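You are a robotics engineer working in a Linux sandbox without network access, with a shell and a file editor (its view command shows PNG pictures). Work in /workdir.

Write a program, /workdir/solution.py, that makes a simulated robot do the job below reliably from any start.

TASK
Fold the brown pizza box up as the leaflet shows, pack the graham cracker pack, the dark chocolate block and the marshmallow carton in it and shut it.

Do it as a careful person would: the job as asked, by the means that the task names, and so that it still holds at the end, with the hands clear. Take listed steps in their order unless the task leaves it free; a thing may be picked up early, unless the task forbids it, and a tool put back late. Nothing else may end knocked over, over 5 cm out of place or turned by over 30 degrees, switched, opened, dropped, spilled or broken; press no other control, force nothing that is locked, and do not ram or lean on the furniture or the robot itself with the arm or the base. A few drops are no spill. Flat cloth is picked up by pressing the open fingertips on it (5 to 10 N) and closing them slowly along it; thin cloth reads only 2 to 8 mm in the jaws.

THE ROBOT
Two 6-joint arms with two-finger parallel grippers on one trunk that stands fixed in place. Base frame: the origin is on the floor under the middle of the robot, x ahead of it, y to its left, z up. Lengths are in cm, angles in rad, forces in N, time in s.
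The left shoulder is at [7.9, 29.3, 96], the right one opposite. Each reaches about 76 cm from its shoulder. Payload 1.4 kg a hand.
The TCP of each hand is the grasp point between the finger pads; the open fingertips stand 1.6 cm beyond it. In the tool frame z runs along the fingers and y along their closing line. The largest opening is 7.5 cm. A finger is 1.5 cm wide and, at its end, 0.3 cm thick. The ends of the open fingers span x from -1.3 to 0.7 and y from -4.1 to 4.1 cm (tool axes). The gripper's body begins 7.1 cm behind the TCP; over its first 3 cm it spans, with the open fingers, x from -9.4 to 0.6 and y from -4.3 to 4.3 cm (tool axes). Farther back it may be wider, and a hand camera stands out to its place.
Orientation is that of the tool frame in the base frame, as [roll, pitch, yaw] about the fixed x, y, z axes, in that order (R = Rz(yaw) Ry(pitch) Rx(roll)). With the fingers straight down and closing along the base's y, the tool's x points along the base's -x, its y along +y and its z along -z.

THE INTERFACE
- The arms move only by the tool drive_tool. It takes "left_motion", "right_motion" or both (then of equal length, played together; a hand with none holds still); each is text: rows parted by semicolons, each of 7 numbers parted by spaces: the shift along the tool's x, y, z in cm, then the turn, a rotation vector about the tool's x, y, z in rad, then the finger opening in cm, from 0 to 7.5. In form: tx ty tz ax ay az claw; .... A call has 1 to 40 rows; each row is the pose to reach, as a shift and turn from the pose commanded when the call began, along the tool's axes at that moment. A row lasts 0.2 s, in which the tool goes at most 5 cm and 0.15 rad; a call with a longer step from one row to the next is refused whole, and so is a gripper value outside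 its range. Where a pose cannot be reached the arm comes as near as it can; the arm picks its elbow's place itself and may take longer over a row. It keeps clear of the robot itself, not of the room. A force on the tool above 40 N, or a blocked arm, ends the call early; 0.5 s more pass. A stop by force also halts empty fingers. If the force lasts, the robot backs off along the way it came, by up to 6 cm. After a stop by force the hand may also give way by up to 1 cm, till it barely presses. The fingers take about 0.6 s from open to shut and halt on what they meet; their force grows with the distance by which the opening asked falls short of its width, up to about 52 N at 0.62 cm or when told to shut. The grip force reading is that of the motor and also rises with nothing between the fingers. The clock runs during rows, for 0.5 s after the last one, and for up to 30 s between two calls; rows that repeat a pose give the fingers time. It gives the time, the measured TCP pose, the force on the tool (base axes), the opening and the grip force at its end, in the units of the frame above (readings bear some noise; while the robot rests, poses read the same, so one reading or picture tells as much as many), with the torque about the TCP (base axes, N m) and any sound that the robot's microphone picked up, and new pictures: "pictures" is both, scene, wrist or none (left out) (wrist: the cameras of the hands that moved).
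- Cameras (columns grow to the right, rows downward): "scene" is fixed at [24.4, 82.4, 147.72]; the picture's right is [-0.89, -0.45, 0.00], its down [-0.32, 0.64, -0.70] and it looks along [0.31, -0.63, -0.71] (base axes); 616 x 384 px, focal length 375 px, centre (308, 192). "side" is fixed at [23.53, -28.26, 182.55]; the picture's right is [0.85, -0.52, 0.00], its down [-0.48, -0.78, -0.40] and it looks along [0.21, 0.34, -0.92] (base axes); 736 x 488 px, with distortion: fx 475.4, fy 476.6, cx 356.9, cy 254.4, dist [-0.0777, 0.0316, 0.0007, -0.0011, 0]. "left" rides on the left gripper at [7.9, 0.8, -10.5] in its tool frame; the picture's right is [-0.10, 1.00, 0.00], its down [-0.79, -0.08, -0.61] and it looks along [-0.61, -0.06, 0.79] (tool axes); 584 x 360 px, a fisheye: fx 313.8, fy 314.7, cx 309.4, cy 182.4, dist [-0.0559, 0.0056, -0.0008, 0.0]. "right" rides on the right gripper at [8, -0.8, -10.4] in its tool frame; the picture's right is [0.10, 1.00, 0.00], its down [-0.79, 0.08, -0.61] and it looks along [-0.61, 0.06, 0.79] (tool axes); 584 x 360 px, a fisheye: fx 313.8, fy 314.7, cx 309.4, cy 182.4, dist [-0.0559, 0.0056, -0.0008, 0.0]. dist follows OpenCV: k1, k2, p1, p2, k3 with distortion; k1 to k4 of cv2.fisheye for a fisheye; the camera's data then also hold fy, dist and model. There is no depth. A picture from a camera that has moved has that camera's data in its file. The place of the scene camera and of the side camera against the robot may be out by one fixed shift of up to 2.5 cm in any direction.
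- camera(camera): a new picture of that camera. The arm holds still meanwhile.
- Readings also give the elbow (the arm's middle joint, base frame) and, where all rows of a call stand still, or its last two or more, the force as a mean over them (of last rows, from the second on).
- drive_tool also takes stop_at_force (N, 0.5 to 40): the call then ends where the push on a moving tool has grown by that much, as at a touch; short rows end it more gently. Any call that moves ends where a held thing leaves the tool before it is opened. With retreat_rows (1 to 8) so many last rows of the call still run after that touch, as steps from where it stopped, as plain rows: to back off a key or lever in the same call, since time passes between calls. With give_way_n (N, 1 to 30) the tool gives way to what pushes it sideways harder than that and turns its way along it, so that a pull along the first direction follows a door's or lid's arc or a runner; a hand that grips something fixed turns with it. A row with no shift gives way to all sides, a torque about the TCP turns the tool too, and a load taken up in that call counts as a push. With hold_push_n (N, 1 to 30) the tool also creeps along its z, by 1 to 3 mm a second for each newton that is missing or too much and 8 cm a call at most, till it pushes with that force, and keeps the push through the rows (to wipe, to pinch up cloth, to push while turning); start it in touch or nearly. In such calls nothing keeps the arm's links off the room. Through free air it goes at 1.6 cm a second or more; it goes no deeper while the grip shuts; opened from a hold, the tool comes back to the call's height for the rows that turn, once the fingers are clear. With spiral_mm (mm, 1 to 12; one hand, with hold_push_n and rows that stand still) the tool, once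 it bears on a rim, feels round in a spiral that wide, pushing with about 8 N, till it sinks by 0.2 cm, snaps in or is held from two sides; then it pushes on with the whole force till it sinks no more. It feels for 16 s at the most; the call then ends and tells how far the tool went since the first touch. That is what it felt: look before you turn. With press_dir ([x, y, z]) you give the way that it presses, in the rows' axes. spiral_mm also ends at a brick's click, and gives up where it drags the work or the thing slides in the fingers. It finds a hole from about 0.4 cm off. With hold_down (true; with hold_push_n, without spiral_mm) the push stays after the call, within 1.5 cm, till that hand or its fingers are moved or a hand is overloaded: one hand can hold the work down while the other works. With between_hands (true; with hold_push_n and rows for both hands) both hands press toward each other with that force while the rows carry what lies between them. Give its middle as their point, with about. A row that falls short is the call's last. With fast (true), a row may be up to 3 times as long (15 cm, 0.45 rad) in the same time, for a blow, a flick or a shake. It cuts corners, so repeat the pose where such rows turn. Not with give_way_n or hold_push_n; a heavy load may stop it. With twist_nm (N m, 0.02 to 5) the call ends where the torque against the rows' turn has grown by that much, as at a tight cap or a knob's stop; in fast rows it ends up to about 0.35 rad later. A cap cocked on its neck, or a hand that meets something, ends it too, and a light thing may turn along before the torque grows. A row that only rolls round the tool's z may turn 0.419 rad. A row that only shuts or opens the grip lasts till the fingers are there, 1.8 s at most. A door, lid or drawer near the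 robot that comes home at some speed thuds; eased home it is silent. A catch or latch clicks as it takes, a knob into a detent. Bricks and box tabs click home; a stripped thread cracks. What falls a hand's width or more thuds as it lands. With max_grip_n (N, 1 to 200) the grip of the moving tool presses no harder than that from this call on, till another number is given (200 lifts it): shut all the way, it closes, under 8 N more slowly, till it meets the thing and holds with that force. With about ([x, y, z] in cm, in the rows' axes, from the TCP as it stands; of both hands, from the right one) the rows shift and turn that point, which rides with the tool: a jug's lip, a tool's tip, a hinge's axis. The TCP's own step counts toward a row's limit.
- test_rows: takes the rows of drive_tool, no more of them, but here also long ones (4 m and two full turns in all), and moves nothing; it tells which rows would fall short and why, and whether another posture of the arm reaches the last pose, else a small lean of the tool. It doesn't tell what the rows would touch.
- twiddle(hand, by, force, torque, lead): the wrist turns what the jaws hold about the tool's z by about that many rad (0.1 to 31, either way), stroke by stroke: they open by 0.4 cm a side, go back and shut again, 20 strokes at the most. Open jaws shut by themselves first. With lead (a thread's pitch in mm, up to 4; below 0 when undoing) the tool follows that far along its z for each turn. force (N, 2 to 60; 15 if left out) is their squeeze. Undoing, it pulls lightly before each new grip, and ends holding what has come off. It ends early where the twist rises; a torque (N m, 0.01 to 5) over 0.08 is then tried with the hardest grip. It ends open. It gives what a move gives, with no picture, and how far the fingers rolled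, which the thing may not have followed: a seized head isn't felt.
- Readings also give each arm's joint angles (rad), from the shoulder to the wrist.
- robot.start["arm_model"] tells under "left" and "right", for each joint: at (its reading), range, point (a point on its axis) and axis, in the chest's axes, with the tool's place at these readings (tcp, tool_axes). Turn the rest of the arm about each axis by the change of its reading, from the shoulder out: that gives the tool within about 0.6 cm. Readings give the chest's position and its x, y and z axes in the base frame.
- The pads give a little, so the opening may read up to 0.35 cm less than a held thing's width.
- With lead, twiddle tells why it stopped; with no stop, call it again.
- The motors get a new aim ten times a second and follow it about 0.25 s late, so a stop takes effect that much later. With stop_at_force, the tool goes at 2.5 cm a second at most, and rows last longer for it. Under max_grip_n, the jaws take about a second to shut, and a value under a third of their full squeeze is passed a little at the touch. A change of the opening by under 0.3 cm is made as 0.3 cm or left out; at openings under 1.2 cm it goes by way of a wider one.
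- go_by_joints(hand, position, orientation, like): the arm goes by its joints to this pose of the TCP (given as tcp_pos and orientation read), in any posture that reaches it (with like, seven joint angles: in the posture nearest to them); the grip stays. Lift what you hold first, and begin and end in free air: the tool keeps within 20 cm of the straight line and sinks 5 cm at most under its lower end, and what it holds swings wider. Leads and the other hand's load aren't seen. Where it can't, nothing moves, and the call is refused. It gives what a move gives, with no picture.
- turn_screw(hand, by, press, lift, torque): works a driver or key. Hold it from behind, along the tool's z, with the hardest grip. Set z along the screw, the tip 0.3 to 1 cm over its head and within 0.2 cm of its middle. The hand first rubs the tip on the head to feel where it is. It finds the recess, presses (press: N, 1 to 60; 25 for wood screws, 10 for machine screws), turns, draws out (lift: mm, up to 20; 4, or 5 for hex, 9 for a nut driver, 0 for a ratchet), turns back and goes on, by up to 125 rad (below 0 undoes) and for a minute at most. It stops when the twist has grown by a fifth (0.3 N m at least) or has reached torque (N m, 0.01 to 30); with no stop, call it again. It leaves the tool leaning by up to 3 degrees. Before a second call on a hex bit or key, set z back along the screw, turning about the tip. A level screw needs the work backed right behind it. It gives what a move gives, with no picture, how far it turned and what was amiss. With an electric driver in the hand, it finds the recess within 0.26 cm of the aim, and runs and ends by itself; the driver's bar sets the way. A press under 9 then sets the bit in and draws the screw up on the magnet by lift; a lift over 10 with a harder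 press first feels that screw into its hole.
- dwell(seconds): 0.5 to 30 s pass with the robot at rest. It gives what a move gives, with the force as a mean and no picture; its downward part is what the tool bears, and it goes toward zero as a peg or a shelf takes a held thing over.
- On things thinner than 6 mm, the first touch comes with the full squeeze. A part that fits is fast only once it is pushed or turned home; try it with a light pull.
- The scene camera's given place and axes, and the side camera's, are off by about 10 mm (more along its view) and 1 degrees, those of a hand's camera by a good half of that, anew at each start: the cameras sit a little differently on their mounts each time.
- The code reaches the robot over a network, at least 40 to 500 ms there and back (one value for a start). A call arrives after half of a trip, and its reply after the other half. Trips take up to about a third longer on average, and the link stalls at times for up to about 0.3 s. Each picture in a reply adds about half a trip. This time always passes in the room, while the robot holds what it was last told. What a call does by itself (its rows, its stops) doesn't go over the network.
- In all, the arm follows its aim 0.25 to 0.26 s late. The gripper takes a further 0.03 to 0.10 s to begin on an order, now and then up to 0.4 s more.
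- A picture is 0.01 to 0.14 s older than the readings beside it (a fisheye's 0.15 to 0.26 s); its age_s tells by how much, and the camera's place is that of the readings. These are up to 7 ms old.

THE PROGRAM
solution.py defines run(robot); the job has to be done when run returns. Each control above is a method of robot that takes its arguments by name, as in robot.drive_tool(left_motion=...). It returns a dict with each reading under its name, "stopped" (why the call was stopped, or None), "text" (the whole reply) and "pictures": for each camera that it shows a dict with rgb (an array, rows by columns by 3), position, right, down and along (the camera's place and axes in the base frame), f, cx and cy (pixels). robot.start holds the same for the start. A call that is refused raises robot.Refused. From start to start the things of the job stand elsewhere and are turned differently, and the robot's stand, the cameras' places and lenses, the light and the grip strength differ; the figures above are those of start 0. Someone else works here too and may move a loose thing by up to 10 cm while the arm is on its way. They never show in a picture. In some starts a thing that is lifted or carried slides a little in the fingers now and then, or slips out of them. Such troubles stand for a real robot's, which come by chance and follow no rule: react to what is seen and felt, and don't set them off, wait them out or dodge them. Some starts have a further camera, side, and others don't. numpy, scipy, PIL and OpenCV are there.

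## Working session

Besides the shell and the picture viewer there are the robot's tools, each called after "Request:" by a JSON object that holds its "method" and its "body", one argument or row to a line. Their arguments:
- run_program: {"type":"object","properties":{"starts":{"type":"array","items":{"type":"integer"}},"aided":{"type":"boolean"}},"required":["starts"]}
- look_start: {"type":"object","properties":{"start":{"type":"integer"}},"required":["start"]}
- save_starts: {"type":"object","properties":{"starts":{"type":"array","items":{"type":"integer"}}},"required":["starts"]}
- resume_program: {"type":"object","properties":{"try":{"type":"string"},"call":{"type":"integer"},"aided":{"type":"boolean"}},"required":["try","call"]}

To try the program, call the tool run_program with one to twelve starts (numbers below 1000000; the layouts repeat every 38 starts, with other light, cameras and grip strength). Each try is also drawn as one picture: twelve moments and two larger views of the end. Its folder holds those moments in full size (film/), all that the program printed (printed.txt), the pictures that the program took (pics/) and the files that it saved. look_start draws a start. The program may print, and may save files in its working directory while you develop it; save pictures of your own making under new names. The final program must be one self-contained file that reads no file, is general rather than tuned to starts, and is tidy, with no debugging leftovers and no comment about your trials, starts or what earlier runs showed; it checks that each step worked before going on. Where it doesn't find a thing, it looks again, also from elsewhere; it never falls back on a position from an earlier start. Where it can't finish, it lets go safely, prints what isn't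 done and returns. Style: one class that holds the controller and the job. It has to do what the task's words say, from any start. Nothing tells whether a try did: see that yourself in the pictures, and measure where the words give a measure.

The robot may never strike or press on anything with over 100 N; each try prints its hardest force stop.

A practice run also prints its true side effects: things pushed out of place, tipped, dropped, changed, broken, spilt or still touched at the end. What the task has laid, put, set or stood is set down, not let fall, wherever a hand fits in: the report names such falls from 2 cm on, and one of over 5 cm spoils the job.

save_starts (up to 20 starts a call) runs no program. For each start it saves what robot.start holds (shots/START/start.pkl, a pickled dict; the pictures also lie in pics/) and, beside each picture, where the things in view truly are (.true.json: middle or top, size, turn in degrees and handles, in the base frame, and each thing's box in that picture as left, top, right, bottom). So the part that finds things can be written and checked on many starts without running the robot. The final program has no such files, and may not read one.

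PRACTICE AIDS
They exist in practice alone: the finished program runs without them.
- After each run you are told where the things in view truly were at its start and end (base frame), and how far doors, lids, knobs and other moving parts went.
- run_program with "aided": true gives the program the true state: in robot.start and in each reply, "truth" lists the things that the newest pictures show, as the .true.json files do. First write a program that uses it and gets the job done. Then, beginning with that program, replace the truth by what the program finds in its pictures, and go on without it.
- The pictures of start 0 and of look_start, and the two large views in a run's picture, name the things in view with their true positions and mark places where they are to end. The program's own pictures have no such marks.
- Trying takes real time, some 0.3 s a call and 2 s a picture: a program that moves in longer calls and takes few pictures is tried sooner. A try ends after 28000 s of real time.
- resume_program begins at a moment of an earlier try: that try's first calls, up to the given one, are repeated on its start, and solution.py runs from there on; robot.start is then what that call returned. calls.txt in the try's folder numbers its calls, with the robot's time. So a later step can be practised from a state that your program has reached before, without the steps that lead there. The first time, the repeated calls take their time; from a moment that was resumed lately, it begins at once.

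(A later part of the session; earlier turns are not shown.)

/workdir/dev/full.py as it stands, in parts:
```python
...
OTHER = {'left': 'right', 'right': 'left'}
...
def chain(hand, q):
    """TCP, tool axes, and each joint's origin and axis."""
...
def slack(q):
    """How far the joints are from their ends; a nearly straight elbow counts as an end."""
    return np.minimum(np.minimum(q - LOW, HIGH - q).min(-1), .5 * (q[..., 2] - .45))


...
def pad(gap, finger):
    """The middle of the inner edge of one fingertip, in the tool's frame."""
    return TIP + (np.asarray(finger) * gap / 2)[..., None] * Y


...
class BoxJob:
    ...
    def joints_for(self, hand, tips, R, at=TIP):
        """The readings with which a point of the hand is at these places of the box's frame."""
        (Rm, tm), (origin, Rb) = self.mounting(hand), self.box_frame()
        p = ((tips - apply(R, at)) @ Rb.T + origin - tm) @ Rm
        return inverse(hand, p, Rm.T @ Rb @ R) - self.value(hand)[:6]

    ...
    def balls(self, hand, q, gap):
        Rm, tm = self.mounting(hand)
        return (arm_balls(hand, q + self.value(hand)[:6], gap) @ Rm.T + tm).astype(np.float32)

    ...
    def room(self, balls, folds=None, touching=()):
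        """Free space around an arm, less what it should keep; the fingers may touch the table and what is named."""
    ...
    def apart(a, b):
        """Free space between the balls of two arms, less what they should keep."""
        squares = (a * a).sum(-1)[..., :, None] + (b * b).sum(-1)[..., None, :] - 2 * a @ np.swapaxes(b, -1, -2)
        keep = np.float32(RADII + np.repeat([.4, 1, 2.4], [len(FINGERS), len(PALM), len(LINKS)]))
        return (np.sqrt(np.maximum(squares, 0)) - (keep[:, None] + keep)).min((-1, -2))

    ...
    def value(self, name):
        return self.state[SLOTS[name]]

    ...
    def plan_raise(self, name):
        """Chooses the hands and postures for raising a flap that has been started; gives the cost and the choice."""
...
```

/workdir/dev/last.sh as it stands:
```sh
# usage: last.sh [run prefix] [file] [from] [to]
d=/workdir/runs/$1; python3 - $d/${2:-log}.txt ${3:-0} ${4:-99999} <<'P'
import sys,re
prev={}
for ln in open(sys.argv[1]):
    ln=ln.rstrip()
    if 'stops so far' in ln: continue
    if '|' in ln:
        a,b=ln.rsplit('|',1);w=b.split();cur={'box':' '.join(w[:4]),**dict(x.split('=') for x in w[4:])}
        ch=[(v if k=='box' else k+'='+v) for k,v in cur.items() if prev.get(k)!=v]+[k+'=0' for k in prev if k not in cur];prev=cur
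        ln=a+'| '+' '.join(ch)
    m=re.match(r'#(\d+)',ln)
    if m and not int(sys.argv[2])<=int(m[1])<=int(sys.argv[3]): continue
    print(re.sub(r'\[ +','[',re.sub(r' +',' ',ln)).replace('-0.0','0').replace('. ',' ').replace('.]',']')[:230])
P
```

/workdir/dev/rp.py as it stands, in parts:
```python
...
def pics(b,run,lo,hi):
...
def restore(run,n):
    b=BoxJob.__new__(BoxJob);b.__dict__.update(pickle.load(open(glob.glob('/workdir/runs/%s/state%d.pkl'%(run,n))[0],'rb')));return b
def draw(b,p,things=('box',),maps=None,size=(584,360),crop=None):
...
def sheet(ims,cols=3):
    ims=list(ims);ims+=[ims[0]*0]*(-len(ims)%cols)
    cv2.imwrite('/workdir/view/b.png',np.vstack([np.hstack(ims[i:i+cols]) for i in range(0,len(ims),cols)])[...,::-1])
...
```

```bash
cd /workdir; cat src/e_fold.py | sed -n 1,181p
```

```text
    # ------------------------------------------------------------ folding

    def holds(self, hand, spots, states):
        """Ways to press a flat panel down at one of these spots."""
        spot, lean, toward, camera = grid(range(len(spots)), (12, 25, 35, 45, 52), range(0, 360, 20), range(0, 360, 30))
        spots = np.array(spots, float)[spot.astype(int)]
        tips = np.c_[spots[:, :2], np.full(len(spots), CARD)]
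        R = leaning(lean, toward, camera)
        path = np.stack([tips + 8 * Z, tips + 4 * Z, tips], 1)
        return tips, R, self.postures(hand, path, R, 0, spots[:, 2] + (lean / 45) ** 2 + self.off_table(tips), states, force=np.outer([0, 0, -27], Z))

    def hold_down(self, hand, tip, R, force=27):
        """Presses the shut fingertips on a flat panel and leaves them there."""
        tip = tip + lowest(R) * Z
        self.park(OTHER[hand])
        self.hover(hand, tip + 8 * Z, R, 0)
        self.touch(hand, tip, R, 0)
        tip[:2] = self.tip(hand)[0][:2]
        self.move(hand, [tip] * 2, R, 0, np.outer([.2, 1], -force * Z), speed=1.5)
        self.busy.add(hand)

    def plan_start(self, name):
        """Chooses the hand and posture for squeezing a flat flap off the table; gives the cost and the choice."""
        out = PANELS[name][1]
        span, most, places = SQUEEZES[name]
        place, skew, pitch, finger = grid(places, range(-20, 21, 10), range(-15, 36, 5), (1, -1))
        R = np.stack([straddling(out, skew, roll, pitch, finger) for roll in (2.5, 2.5, 2 - most)], 1)
        pivot = hinge_of(name, place) + (width_of(name) - span) * out + CARD / 2 * Z
        path = np.stack([pivot + 7 * Z, pivot, pivot], 1)
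        cost = poor_catch(R[:, 0], out) + (pitch / 20) ** 2 + (skew / 12) ** 2 + ((place - places[0]) / 8) ** 2
        cost += self.off_table(pivot + span * out)
        options = []
        for hand in HANDS:
            numbers, costs, _ = self.postures(hand, path, R, span + .8, cost, force=np.outer([0, -28, -28], Z), at=pad(span, -finger)[:, None], best=2, firm=70)
            options += [(cost, hand, pivot[i], skew[i], pitch[i], finger[i]) for i, cost in zip(numbers[:1], costs)]
        return self.cheapest(options)

    def start_flap(self, name, hand, pivot, skew, pitch, finger):
        """One finger presses beside the crease, the other squeezes the flap's edge, and the hand rolls it up."""
        out = PANELS[name][1]
        span, most, _ = SQUEEZES[name]
        wide = span + .8
        R = straddling(out, skew, 2.4, pitch, finger)
        inner = pad(wide, -finger)
        pivot = pivot + lowest(R, wide, -finger) * Z
        self.park(OTHER[hand])
        self.hover(hand, pivot + 7 * Z, R, wide, inner)
        self.touch(hand, pivot, R, wide, inner)
        pivot[:2] = self.tip(hand, inner)[0][:2]
        self.press(hand, pivot, [R] * 2, wide, wide, finger, np.outer([-5, -25], Z), [-1, -5])
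        self.press(hand, pivot, [R] * 4, 0, span, finger, -27 * Z, -5, max_grip_n=13)
        gap = self.readings[hand + '_finger_gap'] + .2
        pivot[:2] = self.tip(hand, pad(gap, -finger))[0][:2]
        rolls = np.array([0, 0, 0, 0, .07, .2, .45, .75, 1, .85, .7]) * most
        axes = rotation(np.outer(np.radians(rolls), np.cross(out, Z))) @ R
        forces, lifts = -28 * Z - np.outer(np.minimum(rolls / 4, 5), out), [-4, -3, -2, -1, 0, 1.5, 2.5, 3, 3, 2, .5]
        for part in (slice(9), slice(9, None)):
            self.press(hand, pivot, axes[part], 0, gap, finger, forces[part], lifts[part])
        self.press(hand, pivot, axes[[-1] * 3], wide, wide, finger, np.outer([-25, -20, 0], Z), 0, max_grip_n=200)
        self.move(hand, [pivot + Z, pivot + 7 * Z], axes[-1], wide, at=inner)

    def press(self, hand, pivot, R, order, gap, finger, force, lift, **options):
        """Presses with one fingertip, at the pivot, while the other, the outer one, lifts."""
        inner, outer = pad(gap, -finger), pad(gap, finger)
        q = self.joints_for(hand, pivot, np.array(R), inner)
        lifting = self.yielding(hand, q, np.outer(lift, Z), outer)
        lead = self.yielding(hand, q, force, inner)
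        self.drive(hand, np.clip(q + lead * self.bearable(hand, q, lead + lifting)[:, None] + lifting, LOW, HIGH), order, .8, **options)

    @staticmethod
    def gripping(name, angles, pitch, finger):
        """Fingertip places and axes (second axis) of hands (first axis) that pinch a flap of the flat blank at these angles."""
        out, radius = PANELS[name][1], width_of(name) - 2.2
        swings = rotation(np.outer(np.radians(angles) - np.pi / 2, np.cross(out, Z)))
        return hinge_of(name) + radius * swings[..., 2], swings @ straddling(out, 0, 0, pitch, finger)[..., None, :, :]

    def bendings(self, hand, name, finger):
        """The best way to bend a flap over in the fingers: its cost, the pitch, the finger and the angle reached."""
        pitch, ways = np.arange(-45., 46, 5), []
        for top, penalty in ((141, 0), (130, 2.5), (115, 5)):
            tips, R = self.gripping(name, [80, 105, top], pitch, finger)
            numbers, costs, _ = self.postures(hand, tips, R, CARD, (pitch / 45) ** 2, touching=PANELS, best=2)
            ways += [(cost + penalty, pitch[i], finger, top) for i, cost in zip(numbers[:1], costs)]
        return self.cheapest(ways)

    def plan_raise(self, name):
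        """Chooses the hands and postures for raising a flap that has been started; gives the cost and the choice."""
        out, width, hinge = PANELS[name][1], width_of(name), hinge_of(name)
        tips = hinge + np.array([(width + 1.2, 8), (width + 1.2, 0), (.8 * width, 2.3), (.6, width - 2.2)]) @ [out, Z]
        forces = np.outer([0, -5, -6, -6], out)
        skew, roll, pitch = grid(range(-20, 21, 10), (-5, 3, 12, 20), range(-20, 46, 5))
        options = []
        for hand in HANDS:
            places, axes, holding = self.holds(OTHER[hand], LIFT_HOLDS[name], [{**self.folds, name: 80}])
            for finger in (1, -1):
                bend = self.bendings(hand, name, finger)
                if bend[0] > HOPELESS:
                    continue
                R = straddling(out, skew, roll, pitch, finger)
                cost = bend[0] + poor_catch(R, out) + (pitch / 30) ** 2 + (skew / 20) ** 2 + ((roll - 14) / 12) ** 2
                path = np.stack([R, R, R, np.broadcast_to(straddling(out, 0, 10, bend[1], finger), R.shape)], 1)
                total, i, j = self.best_pair(self.postures(hand, tips, path, LIFT_GAP, cost, touching=[name], force=forces, at=pad(LIFT_GAP, finger)), holding)
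                if i is not None:
                    options.append((total, hand, R[i], bend[1:], places[j], axes[j]))
        return self.cheapest(options)

    def raise_flap(self, name, hand, R, bend, spot, axes):
        """Lifts a started flap by its edge while the other hand holds its parent down, pinches it and bends it over."""
        out, width, hinge = PANELS[name][1], width_of(name), hinge_of(name)
        finger, first = bend[1], self.folds[name]
        (grip,), (gripping,) = self.gripping(name, [80], *bend[:2])
        at = pad(LIFT_GAP, finger)
        angles = np.r_[first, np.arange(first + 9, 66, 12), 74]
        frames = rotation(np.outer(np.radians(angles), np.cross(out, Z))) @ np.array([out, np.cross(Z, out), Z]).T
        turned = R @ rotation(np.outer(np.interp(angles, [30, 74], [0, 1]), rotvec(R.T @ gripping)))
        bites = np.interp(angles, [first, first + 55], [min(1.7, width * np.sin(np.radians(first)) + .2), 1.7])
        tips = [just_touching(name, {**self.folds, name: angle}, hinge + width * frame[:, 0] + (lowest(A, LIFT_GAP, finger) * (1 - angle / 90) - bite) * Z,
                              A, LIFT_GAP, out, finger) for angle, frame, A, bite in zip(angles, frames, turned, bites)]
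        self.hold_down(OTHER[hand], spot, axes)
        self.hover(hand, tips[0] + 1.2 * out + 8 * Z, R, LIFT_GAP, at)
        self.move(hand, tips[0] + 1.2 * out + Z, R, LIFT_GAP, at=at)
        self.move(hand, [tips[0] + 1.2 * out, tips[0], tips[0]], R, LIFT_GAP, [0 * Z, -1 * out, Z - 4 * out], at, .8)
        forces = apply(frames, np.c_[np.interp(angles, [25, 80], [-4.5, -1]), 0 * angles, np.interp(angles, [10, 50], [3, 4.5])])
        force = self.shove(hand, tips[1:], turned[1:], LIFT_GAP, at, forces[1:], frames[1:], [(3 * (angle > 40), 2, 3.5) for angle in angles[1:]])
        self.pinch(hand, [tips[-1] - .4 * Z, grip, grip, grip], gripping, (3.4, 1.8, .4, .4), np.outer([1, .8, .4, 0], force * [1, 1, 0] - Z), finger)
        self.assume(name, 80)
        self.withdraw(OTHER[hand])
        self.busy.add(hand)
        self.park(OTHER[hand])
        self.bend(hand, name, *bend)

    def bend(self, hand, name, pitch, finger, top):
        """Bends a pinched flap far over, holds it there for the crease to set, and eases it back."""
        angles = np.r_[np.linspace(88, top, 6), np.linspace(top, 86, 6)[1:]]
        tips, R = self.gripping(name, angles, pitch, finger)
        self.move(hand, tips[:6], R[:6], 0, speed=1.2)
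        self.call('dwell', seconds=20)
        self.move(hand, tips[6:], R[6:], 0, speed=.8)
        self.leave_wall(hand, tips[-1], R[-1])

    @staticmethod
    def swings(name, angles):
        """For a flap at these angles: the way to its free edge, along its crease and out of its inner face, as columns."""
        out = PANELS[name][1]
        return rotation(np.outer(np.radians(angles), np.cross(out, Z))) @ np.array([out, np.cross(Z, out), Z]).T

    def plan_crease(self, name):
        """Chooses the hands and postures for pressing a raised side over; gives the cost and the choice."""
        out = PANELS[name][1]
        frames = self.swings(name, [85, 85, 125, 148])
        place, tilt, pitch, finger = grid((0, -3, 3), (8, 16, 24), range(-30, 41, 5), (1, -1))
        R = straddling(out, 0, -tilt, pitch, finger)
        hinges = hinge_of(name, place)
        tips = hinges[:, None] + (width_of(name) - 1.3) * frames[..., 0] + np.outer([6, 0, 0, 0], Z)
        cost = (pitch / 35) ** 2 + ((tilt - 18) / 12) ** 2 + (place / 5) ** 2
        options = []
        for hand in HANDS:
            places, axes, holding = self.holds(OTHER[hand], CREASE_HOLDS, [self.folds, {**self.folds, name: 148}])
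            total, i, j = self.best_pair(self.postures(hand, tips, R, HOOK_GAP, cost, touching=[name], force=frames[..., 2] * np.c_[[0, 0, 5, 15]], at=pad(HOOK_GAP, finger)[:, None]), holding)
            if i is not None:
                options.append((total, hand, hinges[i], R[i], finger[i], places[j], axes[j]))
        return self.cheapest(options)

    def crease(self, name, hand, hinge, R, finger, spot, axes):
        """Presses a raised side far over with the outer fingertip, the inner one hooked over its edge, so that it stays upright."""
        first, at = self.folds[name], pad(HOOK_GAP, finger)
        angles = np.array([first - 8, 98, 112, 126, 137, 142, 145, 146])
        frames = self.swings(name, angles)
        tips = np.array([just_touching(name, {**self.folds, name: angle}, hinge + (width_of(name) - 1.2) * frame[:, 0], R, HOOK_GAP, -frame[:, 2], finger)
                         for angle, frame in zip(angles, frames)])
        forces = frames[..., 2] * np.c_[[0, 1.5, 3, 4.5, 7, 11, 14.5, 15.5]]
        self.hold_down(OTHER[hand], spot, axes)
        self.hover(hand, tips[0] + 6 * Z, R, 3.5, at=pad(3.5, finger))
        self.move(hand, tips[:2], R, 3.5, forces[:2], pad(3.5, finger), 1.2)
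        self.shove(hand, tips[1:], R, HOOK_GAP, at, forces[1:], frames[1:], [(4, 2, 2)] * 7)
        self.call('dwell', seconds=10)
        self.move(hand, tips[-2:0:-1], R, HOOK_GAP, forces[-2:0:-1] * np.c_[[.7, .6, .6, .4, .2, 0]], at, .7)
        self.move(hand, [tips[1], tips[1] + 6 * Z], R, 3, at=pad(3, finger))
        self.withdraw(OTHER[hand])
```

```bash
cd /workdir; bash dev/last.sh 083_start95 moves 333 345 | cut -c1-170; bash dev/last.sh 083_start95 moves 359 389| cut -c1-170;  bash dev/last.sh 083_start95 moves 570 579| cut -c1-170
```

```text
#333 seen e[-1.1 -0.6 -0.5] | 
#333 raise_flap fs c8 r t=909/1616
#336 l glance 122 [0.1 -0.1 0 ] e[-1.0 -0.7 -0.5]
#337 l hold_down [-2 4 1.5] at [-1.8 4.1 1.8] F -3 1 2 g0.00 | 
#338 l hold_down [-2 4 0.1] at [-1.8 4.1 0.3] F -2 0 2 g0.00 | 
#339 l hold_down [-1.8 4.1 0.5] at [-1.9 4 0.2] F 0 -2 26 g0.00 L9/0.29 | 44.1 11.6 y-8 t0
#341 r glance 77 [1 0.3 0.3] e[0.0 -0.5 -0.2] dcb[-1.1 -0.9]-1 mc[-1.2 -0.5]-0 gcp[-1.2 -0.6]0
#342 r raise_flap [15.7 0 1.5] at [16.2 0.5 2.5] F -9 -5 3 g5.05 | 
#343 >> stopped in row 3 (right hand): the force on the tool passed its limit at 40 N (the readings are from after the stop); the commanded pose is now the measured one
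#343 r raise_flap [14.5 0 0.5] at [14.6 -0.9 -1.1] F 4 2 -1 g5.05 | 44.1 11.4 y-8 t0
#343 TROUBLE the right arm stopped: stopped in row 3 (right hand): the force on the tool passed its limit at 40 N (the readings are from after the stop); the commanded po
#345 r release at [12.5 0.7 1.1] F -3 -2 0 g7.50 | ns=65
#359 seen e[-1.0 -0.6 -0.4] | 
#359 slide b [42 11 -0.1] left t=968/1729
#362 l glance 107 [0.1 -0.1 0.1] e[-0.9 -0.7 -0.4]
#363 l take_wall [-10.7 0 3 ] at [-10.6 -0 3.2] F -1 1 0 g4.47 | 
#364 l take_wall [-8.8 0 3 ] at [-8.7 -0.1 3.6] F -3 1 3 g0.23 | 44.2 11.3 y-8 t0 ns=87
#365 l take_wall [-8.7 -0.1 3.6] at [-8.7 -0.1 3.7] F -2 1 0 g0.23 | 
#366 l slide [-9.9 0.1 3.1] at [-8.8 -0.2 3.6] F 4 -4 1 g0.23 | 44.2 11.4 y-8 t0 ns=86
#367 l leave_wall [-8.8 0 3 ] at [-7.6 -0.3 3.6] F 2 -2 2 g0.23 | 44.1 11.4 y-8 t0
#368 l leave_wall [-8.8 0 3 ] at [-8.8 0 3 ] F 0 1 0 g4.50 | 44.3 11.4 y-8 t0 ns=66
#369 l leave_wall [-8.8 0 10 ] at [-8.9 0.1 9.8] F 0 0 -2 g4.50 | 
#377 seen e[-1.0 -0.7 -0.2] | 
#377 raise_flap fs c35 r t=1030/1840
#380 l glance 122 [0 -0.2 -0 ] e[-0.9 -0.9 -0.2]
#381 l hold_down [-2 4 1.5] at [-1.8 4.1 1.6] F 0 1 1 g0.00 | 
#382 l hold_down [-2 4 0.1] at [-1.8 4.1 0.3] F 0 1 1 g0.00 | 
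#383 l hold_down [-1.8 4.1 0.5] at [-1.8 4.1 0.2] F 0 -1 25 g0.00 L9/0.29 | 
#385 r glance 80 [1.1 0.3 0.2] e[0.2 -0.5 -0.1] dcb[-1.3 -0.8]-2 mc[-1.4 -0.4]-1 gcp[-1.4 -0.6]0
#386 >> stopped in row 3 (right hand): the force on the tool passed its limit at 93 N (the readings are from after the stop); the commanded pose is now the measured one
#386 r raise_flap [15.7 0 1.5] at [15.3 -0.3 1.7] F -10 -4 -4 g5.00 | 44.3 11.3 y-8 t0 ns=65 fs=8
#386 TROUBLE the right arm stopped: stopped in row 3 (right hand): the force on the tool passed its limit at 93 N (the readings are from after the stop); the commanded po
#388 r release at [13.3 1 3.1] F 5 2 -1 g7.50 | 
#389 r withdraw [10.3 -2 9.7] at [10 -2.1 9.4] F 9 6 -1 g7.50 | 
#570 seen e[-1.1 -0.7 0] | 
#570 start_flap iw c3 r t=1575/2975
#572 r glance 131 [-0.2 0.1 0.3] e[-1.3 -0.6 0.3]
#573 r start_flap [-2 -15.2 1.3] at [-1.9 -15 1.5] F -1 -1 2 g6.38 | 
#574 r start_flap [-2 -15.2 -0.1] at [-1.9 -15 0.3] F 0 -1 2 g6.38 | 
#575 r start_flap at [-1.6 -18.1 -0 ] F 2 3 25 g6.40 L10/0.29 | 
#576 r start_flap at [-1.7 -17.9 -0 ] F 2 1 27 g5.83 L10/0.29 | 41.7 12.4 y-15 t0
#577 >> stopped in row 29 (right hand): the force on the tool passed its limit at 45 N (the readings are from after the stop); the commanded pose is now the measured one
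#577 r start_flap at [-1.3 -17.4 1.5] F 6 6 3 g5.00 | 41.8 13.1 y-13 t0 wt=-1 iw=3
#577 TROUBLE the right arm stopped: stopped in row 29 (right hand): the force on the tool passed its limit at 45 N (the readings are from after the stop); the commanded p
#579 r release at [-1.1 -17.2 1.4] F 2 2 1 g4.45 | 42.0 13.7 y-13 t0 wt=-2
```

```bash
cd /workdir/dev; sed -n '384,387p' ../runs/083_start95/calls.txt | cut -c1-420; cat > t75.py <<'E'
from rp import *
np.set_printoptions(precision=2)
for n in (333,377,451):
    run='083_start95';b=restore(run,n)
    c,hand,R,bend,spot,axes=b.plan_raise('far side');out=X
    print(n,c,hand,bend,spot,b.box,b.table)
    for z in (8.5,4,1.5,.5):
        q=b.joints_for(hand,np.array([15.7,0,z]),R,pad(5,bend[1]));bl=b.balls(hand,q,5)
        o=b.balls(OTHER[hand],b.joints_for(OTHER[hand],spot,axes),0)
        p,A,og,ax=chain(hand,q);J=np.r_[np.cross(ax,p-og).T/100,ax.T]
        print('  ',q,'slack %.2f apart %.1f room %.1f'%(slack(q),b.apart(bl,o),b.room(bl,None,['far side'])),'sv',np.linalg.svd(J)[1][-2:],np.abs(np.linalg.inv(J).T[:3]).max())
print(b.value('right'));print(b.value('left'))
b=restore(run,377);P=pics(b,run,378,392)
sheet([draw(b,p) for p in P]+[cv2.resize(cv2.imread(f)[...,::-1],(584,360)) for f in sorted(glob.glob('/workdir/runs/083_start95/film/*'))[4:6]])
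E
python t75.py; ls ../runs/083_start95/film
```

```text
384 1070.8 s drive_tool
385 1071.2 s camera
386 1073.4 s drive_tool
387 1074.8 s dwell
333 8.311900271325593 right (np.float64(45.0), -1, 141) [-2.   4.   0.3] [42.98 10.92 -0.15] 74.16959661483396
   [ 0.57  1.19  0.64  0.53  1.05 -0.2 ] slack 0.10 apart 2.6 room 8.3 sv [0.31 0.04] 16.485880339541286
   [ 0.57  1.23  0.74  0.4   1.05 -0.2 ] slack 0.14 apart 2.3 room 4.7 sv [0.3  0.05] 13.53662314306543
   [ 0.57  1.27  0.76  0.34  1.05 -0.2 ] slack 0.15 apart 2.6 room 2.3 sv [0.3  0.05] 13.050885631907088
   [ 0.57  1.29  0.76  0.31  1.05 -0.2 ] slack 0.16 apart 2.8 room 1.3 sv [0.3  0.05] 12.989774168616053
377 9.56467562854602 right (np.float64(45.0), -1, 141) [-2.   4.   0.3] [43.33 10.72 -0.14] 74.1241934126969
   [ 0.56  1.23  0.56  0.58  1.04 -0.22] slack 0.05 apart 2.5 room 8.0 sv [0.31 0.03] 21.010833978274924
   [ 0.56  1.27  0.67  0.44  1.04 -0.22] slack 0.11 apart 2.3 room 4.7 sv [0.3  0.04] 15.70685028926178
   [ 0.56  1.31  0.69  0.38  1.04 -0.22] slack 0.12 apart 2.5 room 2.3 sv [0.3  0.05] 14.97429408282348
   [ 0.56  1.32  0.7   0.35  1.04 -0.22] slack 0.12 apart 2.8 room 1.3 sv [0.3  0.05] 14.89085690924954
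451 10.655035751418161 right (np.float64(40.0), -1, 141) [-2.   4.   0.3] [41.76 10.92 -0.14] 74.10206248907565
   [ 0.58  1.13  0.77  0.47  1.05 -0.21] slack 0.16 apart 2.5 room 9.2 sv [0.3  0.05] 12.58648883050491
   [ 0.58  1.18  0.84  0.34  1.05 -0.2 ] slack 0.20 apart 2.4 room 4.7 sv [0.3  0.06] 11.15425948969321
   [ 0.58  1.22  0.86  0.28  1.05 -0.2 ] slack 0.21 apart 2.4 room 2.3 sv [0.3  0.06] 10.894016116009322
   [ 0.58  1.24  0.86  0.26  1.05 -0.2 ] slack 0.21 apart 2.5 room 1.3 sv [0.3  0.06] 10.864053098303705
[-0.01  0.04 -0.01  0.08  0.01 -0.03  0.32 -0.55  0.09 -0.01 -0.02  0.01  0.89 -0.73 -0.19 -0.   -0.   -0.  ]
[ 0.    0.01 -0.    0.07 -0.02 -0.02  0.51 -0.17 -0.27  0.   -0.01 -0.01  0.34  0.3   0.14 -0.01 -0.   -0.02]
00_0s.png
01_117s.png
02_322s.png
03_646s.png
04_880s.png
05_1153s.png
06_1482s.png
07_1721s.png
08_2008s.png
09_2230s.png
10_2583s.png
11_2904s.png
```

View /workdir/view/b.png

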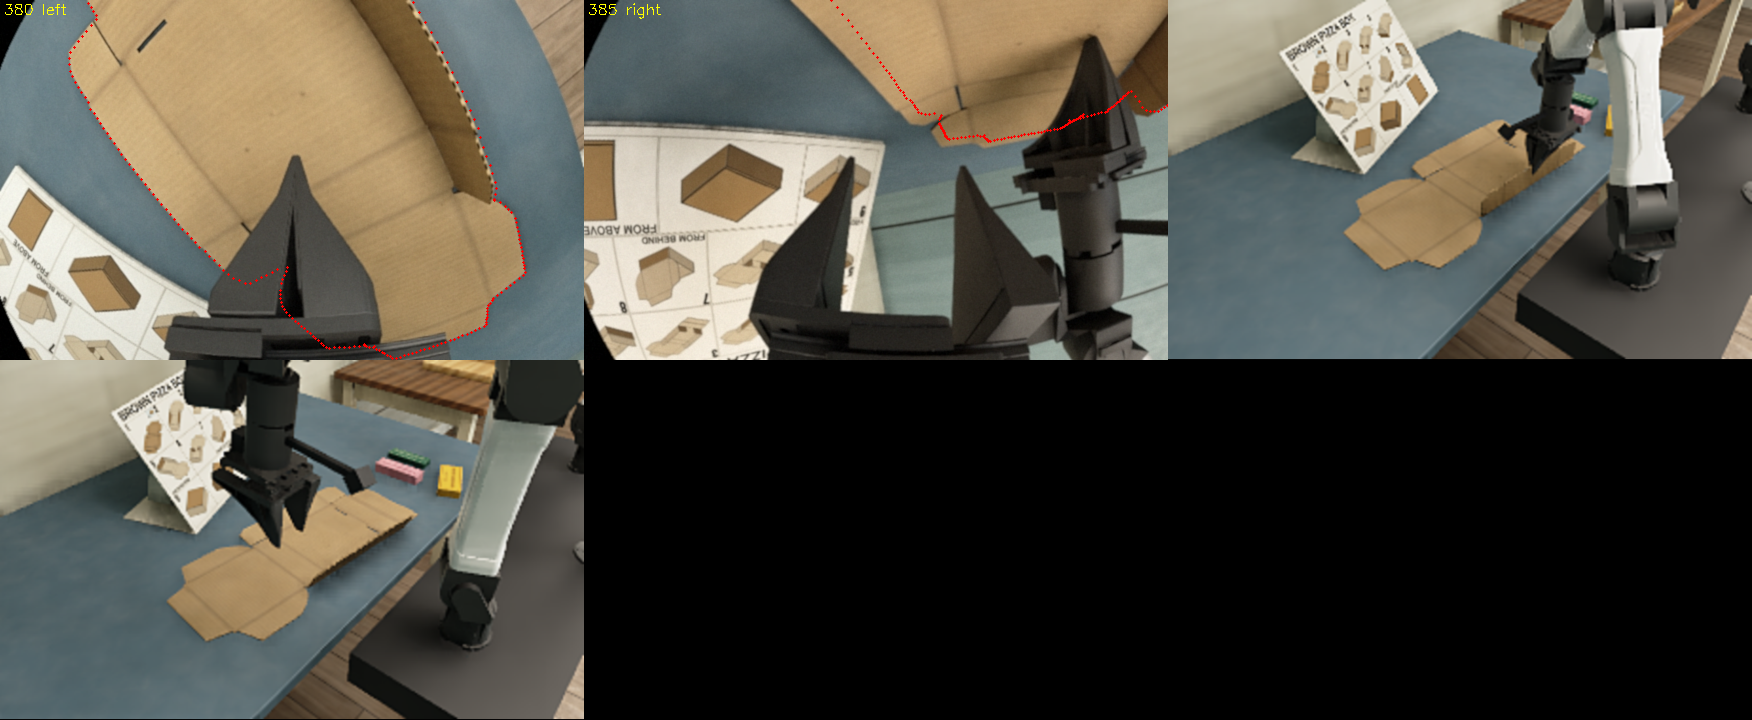

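```bash
cd /workdir; cat src/g_front.py; bash dev/last.sh 083_start89 moves 357 378 | cut -c1-170; bash dev/last.sh 083_start89 moves 391 422 | cut -c1-170
```

```text
    def plan_front(self, name):
        """Chooses the hands and postures for rolling the front wall over the ears; gives the cost and the choice."""
        skew, pitch, finger = grid((-10, 0, 10), range(-15, 31, 5), (1, -1))
        R = np.stack([straddling(-Y, skew, roll, pitch, finger) for roll in (25, 25, 35, 38, 42, 0, 0)], 1)
        tips = np.array([(-22.5, 8), (-22.5, .6), (-15, 8), (-6.5, 8.5), (-7.3, 4), (-8.8, 2.4), (-8.8, 9)]) @ [Y, Z]
        cost = (pitch / 12) ** 2 + (skew / 6) ** 2 + poor_catch(R[:, 0], -Y)
        options = []
        for hand in HANDS:
            places, axes, holding = self.holds(OTHER[hand], FRONT_HOLDS, [self.folds])
            total, i, j = self.best_pair(self.postures(hand, tips, R, 3, cost, touching=PANELS), holding)
            if i is not None:
                options.append((total, hand, skew[i], pitch[i], finger[i], places[j], axes[j]))
        return self.cheapest(options)

    def roll_front(self, name, hand, skew, pitch, finger, spot, axes):
        """Wedges under the inner wall and stands the front wall up by it."""

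        def way(angle):
            return -np.cos(np.radians(angle)) * Y + np.sin(np.radians(angle)) * Z

        def leaned(roll):
            return straddling(-Y, skew, roll, pitch, finger)

        R, at = leaned(25), pad(LIFT_GAP, finger)
        self.hold_down(OTHER[hand], spot, axes)
        start = -22 * Y + lowest(R, LIFT_GAP, finger) * Z
        self.hover(hand, start + 8 * Z, R, LIFT_GAP, at)
        edge = start + 1.7 * Y
        self.touch(hand, start, R, LIFT_GAP, at)
        self.move(hand, [edge - .2 * Z, edge], R, LIFT_GAP, [Y, 4 * Y], at, 1.2)
        tips, frames, forces, rolls = [], [], [], []
        for wall, bend, radius, roll, force in ((3, 13, 5.2, 32, (-4, 1.5)), (8, 22, 4.8, 40, (-3, 2)), (15, 32, 4.3, 40, (-2.5, 2)), (25, 36, 4, 40, (-2, 2)),
                                                (40, 34, 4, 38, (-1.5, 2)), (55, 30, 4, 38, (-1, 2)), (72, 30, 4, 38, (-1, 2.5)), (86, 36, 4, 38, (-1.5, 3))):
            tips.append(-9.15 * Y + .15 * Z + 5.7 * way(wall) + radius * way(wall + bend) - .15 * way(wall + bend + 90))
            frames.append(np.array([way(wall + bend), X, way(wall + bend + 90)]).T)
            forces.append(frames[-1] @ [force[0], 0, force[1]])
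            rolls.append(leaned(roll))
        self.shove(hand, tips, np.array(rolls), LIFT_GAP, at, forces, frames, [(2.5 * (k > 0), 1, 3) for k in range(len(tips))])
        self.move(hand, [tips[-2], tips[-3], tips[-3] + 4 * (Z - Y), tips[-3] + 9 * Z - 6 * Y], rolls[-1], LIFT_GAP, at=at, speed=1.5)
        self.withdraw(OTHER[hand])

    def lock_stages(self):
        """States of the inner wall as it is rolled in: the inner fingertip's places, the wall's frames, the pushes, the rolls and openings."""
        first = [self.folds[crease] for crease in FRONT]
        # the three creases, the fingertip's distance from the last one, the hand's roll, the push along and across the inner wall
        stages = np.array([(first[0] - 15, *first[1:], 4, 35, 0, 0), (*first, 4, 35, 0, 0), (75, 25, 34, 4, 35, -.5, 1.5), (87, 30, 37, 4, 35, -1.5, 3),
                           (88, 36, 43, 4, 35, -1.5, 4), (88, 42, 50, 3.8, 35, -1, 5), (88, 50, 60, 3.6, 35, 0, 6), (88, 60, 70, 3.4, 32, 0, 7)], float)
        states = self.posed(FRONT, stages)
        Rp, tp = map(np.array, zip(*(panel_frames(folds)['inner wall'] for folds in states)))
        tips, frames = tp - (15.34 + stages[:, 3:4]) * Rp[..., 1], Rp @ np.array([-Y, X, Z]).T
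        return states, tips, frames, apply(frames, stages[:, [5, 5, 6]] * [1, 0, 1]), stages[:, 4], np.array([7] * 6 + [4.9, 4])

    def plan_lock(self, name):
        """Chooses the hands and postures for rolling the inner wall in; gives the cost and the choice."""
        states, tips, _, _, rolls, gaps = self.lock_stages()
        skew, pitch, finger = grid((-10, 0, 10), range(-15, 31, 5), (1, -1))
        R = np.stack([straddling(-Y, skew, roll, pitch, finger) for roll in (rolls[0], *rolls[1::2], -5, 0)], 1)
        tips, gaps = np.r_[[tips[0] + 3 * (Z - Y)], tips[1::2], [(0, -7, .8), (0, -7, 10)]], np.r_[7, gaps[1::2], 3, 4]
        options = []
        for hand in HANDS:
            places, axes, holding = self.holds(OTHER[hand], FRONT_HOLDS, states[3::3])
            rolling = self.postures(hand, tips, R, gaps, (pitch / 12) ** 2 + (skew / 6) ** 2, [self.folds, *states[1::2], *states[-1:] * 2], PANELS,
                                    at=pad(gaps, -finger[:, None]), stepwise=True)
            total, i, j = self.best_pair(rolling, holding)
            if i is not None:
                options.append((total, hand, skew[i], pitch[i], finger[i], places[j], axes[j]))
        return self.cheapest(options)

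    def lock_front(self, name, hand, skew, pitch, finger, spot, axes):
        """Rolls the raised inner wall over the ears with the inner fingertip, pinches it against the front wall and rubs it down."""
        states, tips, frames, forces, rolls, gaps = self.lock_stages()
        R, at = straddling(-Y, skew, rolls, pitch, finger), pad(7, -finger)
        tips = np.array([just_touching(name, folds, tip, A, 5, -frame[:, 2], -finger) for folds, tip, A, frame in zip(states, tips, R, frames)])
        self.hold_down(OTHER[hand], spot, axes)
        self.hover(hand, tips[0] + 3 * (Z - Y), R[0], 7, at)
        self.move(hand, tips[:2], R[:2], 7, at=at, speed=1.5)
        self.shove(hand, tips[2:6], R[2:6], 7, at, forces[2:6], frames[2:6], [(2, 1, 3)] * 4)
        for k in (6, 7):
            self.move(hand, [tips[k]] * 2, R[k], gaps[k], (forces[k, 2] - 3) * Z, pad(gaps[k], -finger), .8)
        if self.tip(hand, pad(gaps[-1], -finger))[0][2] > 5.6:
            raise RuntimeError('the inner wall is caught on the ears')
        for roll, gap, lift in ((12, 3.2, -5), (-5, 3, -4), (-5, 0, 0), (0, 0, 0)):
            R = straddling(-Y, skew, roll, pitch, finger)
            self.move(hand, [(0, -9.35, 1)] * 3, R, gap, lift * Z, pad(max(gap, 1.2), finger), .8)
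        for height in (1, 2.6, 2.6):
            if not self.locked:
                self.move(hand, [(0, -8.8, height)] * 2, R, 1.3 * (height > 1), speed=.6)
                self.move(hand, [(0, -8.8, height)] * 4, R, 0, max_grip_n=5)
                self.move(hand, [(0, -8.8, z) for z in (height, height, .8, .8)], R, 0, np.outer([4, 8, 8, 11], -Z), speed=.25)
        self.move(hand, [(0, -8.8, 1), (0, -8.8, 1), (0, -8.8, 10)], R, [1.3, 7.5, 7.5], speed=1, max_grip_n=200)
        self.withdraw(OTHER[hand])

    def plan_seat(self, name):
        """Chooses the hand and posture for pressing on the front wall's top; gives the cost and the choice."""
        skew, roll, pitch, finger = grid((-20, 0, 20), range(-30, 31, 10), (-6, 0, 6), (1, -1))
        R, cost = straddling(X, skew, roll, pitch, finger), (skew / 20) ** 2 + (roll / 25) ** 2 + (pitch / 5) ** 2
        options = []
        for hand in HANDS:
            numbers, costs, _ = self.postures(hand, [(0, -8.7, 12), (0, -8.7, 5.8)], R, 0, cost, touching=PANELS, force=np.outer([0, -22], Z), best=1)
            options += [(cost, hand, R[i]) for i, cost in zip(numbers, costs)]
        return self.cheapest(options)

    def seat_tabs(self, name, hand, R):
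        """Presses on the front wall's top, harder and harder, till the tabs click into their slots."""
        top = np.array([0, -8.7, 5.8 + lowest(R)])
        self.park(OTHER[hand])
        self.hover(hand, top + 6 * Z, R, 0)
        self.move(hand, top + Z, R, 0)
        for force in (4, 10, 16, 22):
            if not self.locked and self.tip(hand)[0][2] > 5:
                self.move(hand, [top] * 2, R, 0, -force * Z, speed=.6)
        self.move(hand, [top, top + 6 * Z], R, 0, speed=1.5)
#357 seen e[0.2 -0.3 0.0] wt+5 iw-3 | 
#357 lock_front iw c1 r t=956/1756
#360 l glance 114 [-0.1 -0.1 0.1] e[0.1 -0.4 0.1] wt+5 iw-3
#361 l hold_down [-3 3 1.6] at [-2.8 3.1 1.7] F 1 0 0 g0.00 | 
#362 l hold_down [-3 3 0.2] at [-2.9 3.1 0.5] F 0 1 2 g0.00 | 
#363 l hold_down [-2.9 3.1 0.6] at [-3 3.1 0.4] F 3 -1 20 g0.00 L8/0.29 | 
#365 r glance 124 [-0.1 0.1 0 ] e[0.1 -0.3 0.1] wt+5 iw-3
#366 r lock_front [0 -16.6 7.2] at [-0.2 -16.5 7 ] F 0 0 -2 g7.02 | 
#367 r shove [0 -7.9 9.2] at [-0.2 -8.8 8.4] F -5 -4 1 g7.02 | nfe=90 ffe=90 fw=90 wt=4 iw=13
#368 r shove [0 -5.6 8.2] at [-0.3 -7 7.4] F 0 -4 5 g6.98 | ffe=91 wt=34 iw=26
#369 r shove [0 -5.1 7.3] at [-0.3 -6.4 6.3] F -1 -3 5 g7.02 | ns=88 fs=87 ffe=93 wt=62
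#370 r shove [0 -5.1 6.4] at [-0.2 -6.2 5 ] F 0 -1 5 g7.06 | ns=89 fs=89 ffe=94 wt=88 iw=25
#371 r lock_front [0 -5.4 5.2] at [-0.2 -6.2 4.2] F 3 2 5 g4.88 | ns=90 fs=90 ffe=90 fw=88 wt=97 iw=32
#372 r lock_front [0 -6 4.1] at [-0.3 -6.4 3 ] F 0 0 5 g4.02 | fw=89 iw=48
#373 r lock_front [0 -9.3 1 ] at [-0.5 -9.3 0.5] F -2 -1 2 g3.08 | 39.6 10.7 y0 t0 iw=59
#374 r lock_front [0 -9.3 1 ] at [-0.7 -9.6 0.6] F 0 -2 4 g3.12 | fs=89 wt=92 iw=67
#375 >> stopped in row 2 (left hand): the force on the tool passed its limit at 40 N (the readings are from after the stop); the commanded pose is now the measured one
#375 r lock_front [0 -9.3 1 ] at [-0.3 -8.8 1 ] F 1 -2 1 g0.86 | 40.0 11.4 y1 t1 fs=90 fw=90 wt=68 iw=112 bw=1
#375 TROUBLE the right arm stopped: stopped in row 2 (left hand): the force on the tool passed its limit at 40 N (the readings are from after the stop); the commanded pos
#377 r release at [-0.5 -7.9 0.6] F -2 -3 0 g4.52 | 40.0 11.0 y1 t0 ns=89 fs=88 nfe=89 ffe=89 fw=88 wt=71 iw=78 bw=0
#378 r withdraw [-0.5 -7.9 9 ] at [-0.9 -8.7 6.9] F 0 1 -4 g4.41 | 39.7 10.6 y0 t0 ns=88 fs=87 nfe=87 ffe=88 fw=51 wt=54 iw=60
#391 seen e[0.3 -0.3 -0.2] wt-10 iw+11 | 
#391 lock_front iw c2 r t=1023/1884
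#394 l glance 117 [-0.1 0.2 -0 ] e[0.2 -0.2 -0.2] wt-10 iw+10
#395 l hold_down [-3 3 1.5] at [-2.8 3 1.7] F 0 0 2 g0.00 | 
#396 l hold_down [-3 3 0.1] at [-2.8 3 0.4] F -4 0 4 g0.00 | 
#397 l hold_down [-2.8 3 0.5] at [-3 3.1 0.3] F 2 -3 22 g0.00 L8/0.28 | 39.7 10.7 y0 t0
#399 r glance 74 [-0.1 0.1 0.1] e[0.1 -0.3 -0.1] wt-10 iw+10
#400 r lock_front [0 -8.6 6.3] at [0 -8.6 6.6] F -4 -1 1 g7.02 | 39.7 10.8 y0 t0
#401 r shove [0 -7.9 9.2] at [-0.3 -8.2 8.3] F 4 2 -3 g7.02 | 
#402 r shove [0 -5.6 8.2] at [-0.6 -6.2 7.3] F -6 -4 2 g7.02 | 
#403 r shove [0 -5.1 7.3] at [-0.2 -5.7 6.6] F -2 -2 1 g7.02 | 
#404 r shove [0 -5.1 6.4] at [-0 -5.5 5.7] F 1 0 1 g7.02 | 
#405 r lock_front [0 -5.4 5.2] at [-0.6 -7.2 3.2] F -2 -3 6 g5.11 | ns=91 fs=90 fw=39 wt=24 iw=101
#406 r lock_front [0 -6 4.1] at [-0.6 -7.5 2.9] F -3 -4 9 g4.99 | nfe=94 ffe=95 fw=40 wt=17 iw=108
#407 r lock_front [0 -9.3 1 ] at [-0.8 -9.9 1.9] F -5 -7 9 g4.99 | ns=92 fs=93 nfe=166 ffe=168 fw=62 wt=10 iw=109
#408 r lock_front [0 -9.3 1 ] at [-0.2 -10.3 2.3] F -5 -10 7 g5.03 | 40.1 11.2 y2 t2 ns=93 nfe=167 ffe=169 fw=64 wt=19 iw=99 bw=2
#409 r lock_front [0 -9.3 1 ] at [-0.1 -9.3 1.8] F 2 0 1 g5.03 | 40.0 11.2 y2 t1 ffe=168 fw=65 wt=20 iw=98 bw=1
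#410 r lock_front [0 -9.3 1 ] at [-0.2 -9.4 1.5] F 3 1 2 g5.03 | 39.9 11.2 y1 t0 ns=85 fs=84 nfe=148 ffe=149 fw=61 wt=21 iw=97 bw=0
#411 r lock_front [0 -8.8 1 ] at [-0.2 -8.8 1.6] F 3 1 2 g5.03 | ns=84 nfe=147 ffe=148
#412 r lock_front [0 -8.8 1 ] at [-0.2 -8.8 1.5] F 2 1 2 g5.15 | ns=85 nfe=148 ffe=149 wt=28 iw=90
#413 r lock_front [0 -8.8 0.8] at [-0.1 -8.9 1.6] F -1 -1 13 g5.15 | fs=85 nfe=149 ffe=150 fw=60 wt=31 iw=88
#414 r lock_front [0 -8.8 2.6] at [-0.1 -8.7 1.6] F -2 -1 -3 g5.19 | nfe=98 ffe=103 fw=65 wt=28 iw=85
#415 r lock_front [0 -8.8 2.6] at [-0.1 -8.7 1.6] F -2 -2 -4 g5.19 | 
#416 r lock_front [0 -8.8 0.8] at [-0 -9 1.4] F 0 -1 14 g5.19 | ns=90 fs=90 nfe=95 ffe=98 fw=60 wt=34 iw=86
#417 r lock_front [0 -8.8 2.6] at [-0.1 -8.9 1.5] F -5 -5 -2 g5.19 | ns=88 fs=86 fw=64 wt=31 iw=84
#418 r lock_front [0 -8.8 2.6] at [-0.1 -8.8 1.5] F 0 0 -4 g5.19 | 
#419 r lock_front [0 -8.8 0.8] at [0 -9 1.5] F -5 -6 14 g5.19 | ns=90 fs=90 nfe=93 ffe=94 fw=60 wt=34 iw=86
#420 r lock_front [0 -8.8 10 ] at [-0.1 -9 9.5] F 0 0 -1 g7.49 | ns=88 fs=86 nfe=90 ffe=92 fw=51 wt=31 iw=62
#421 l withdraw [-2.8 3.2 9 ] at [-2.9 3.3 8.8] F 0 0 -1 g0.00 | 
```

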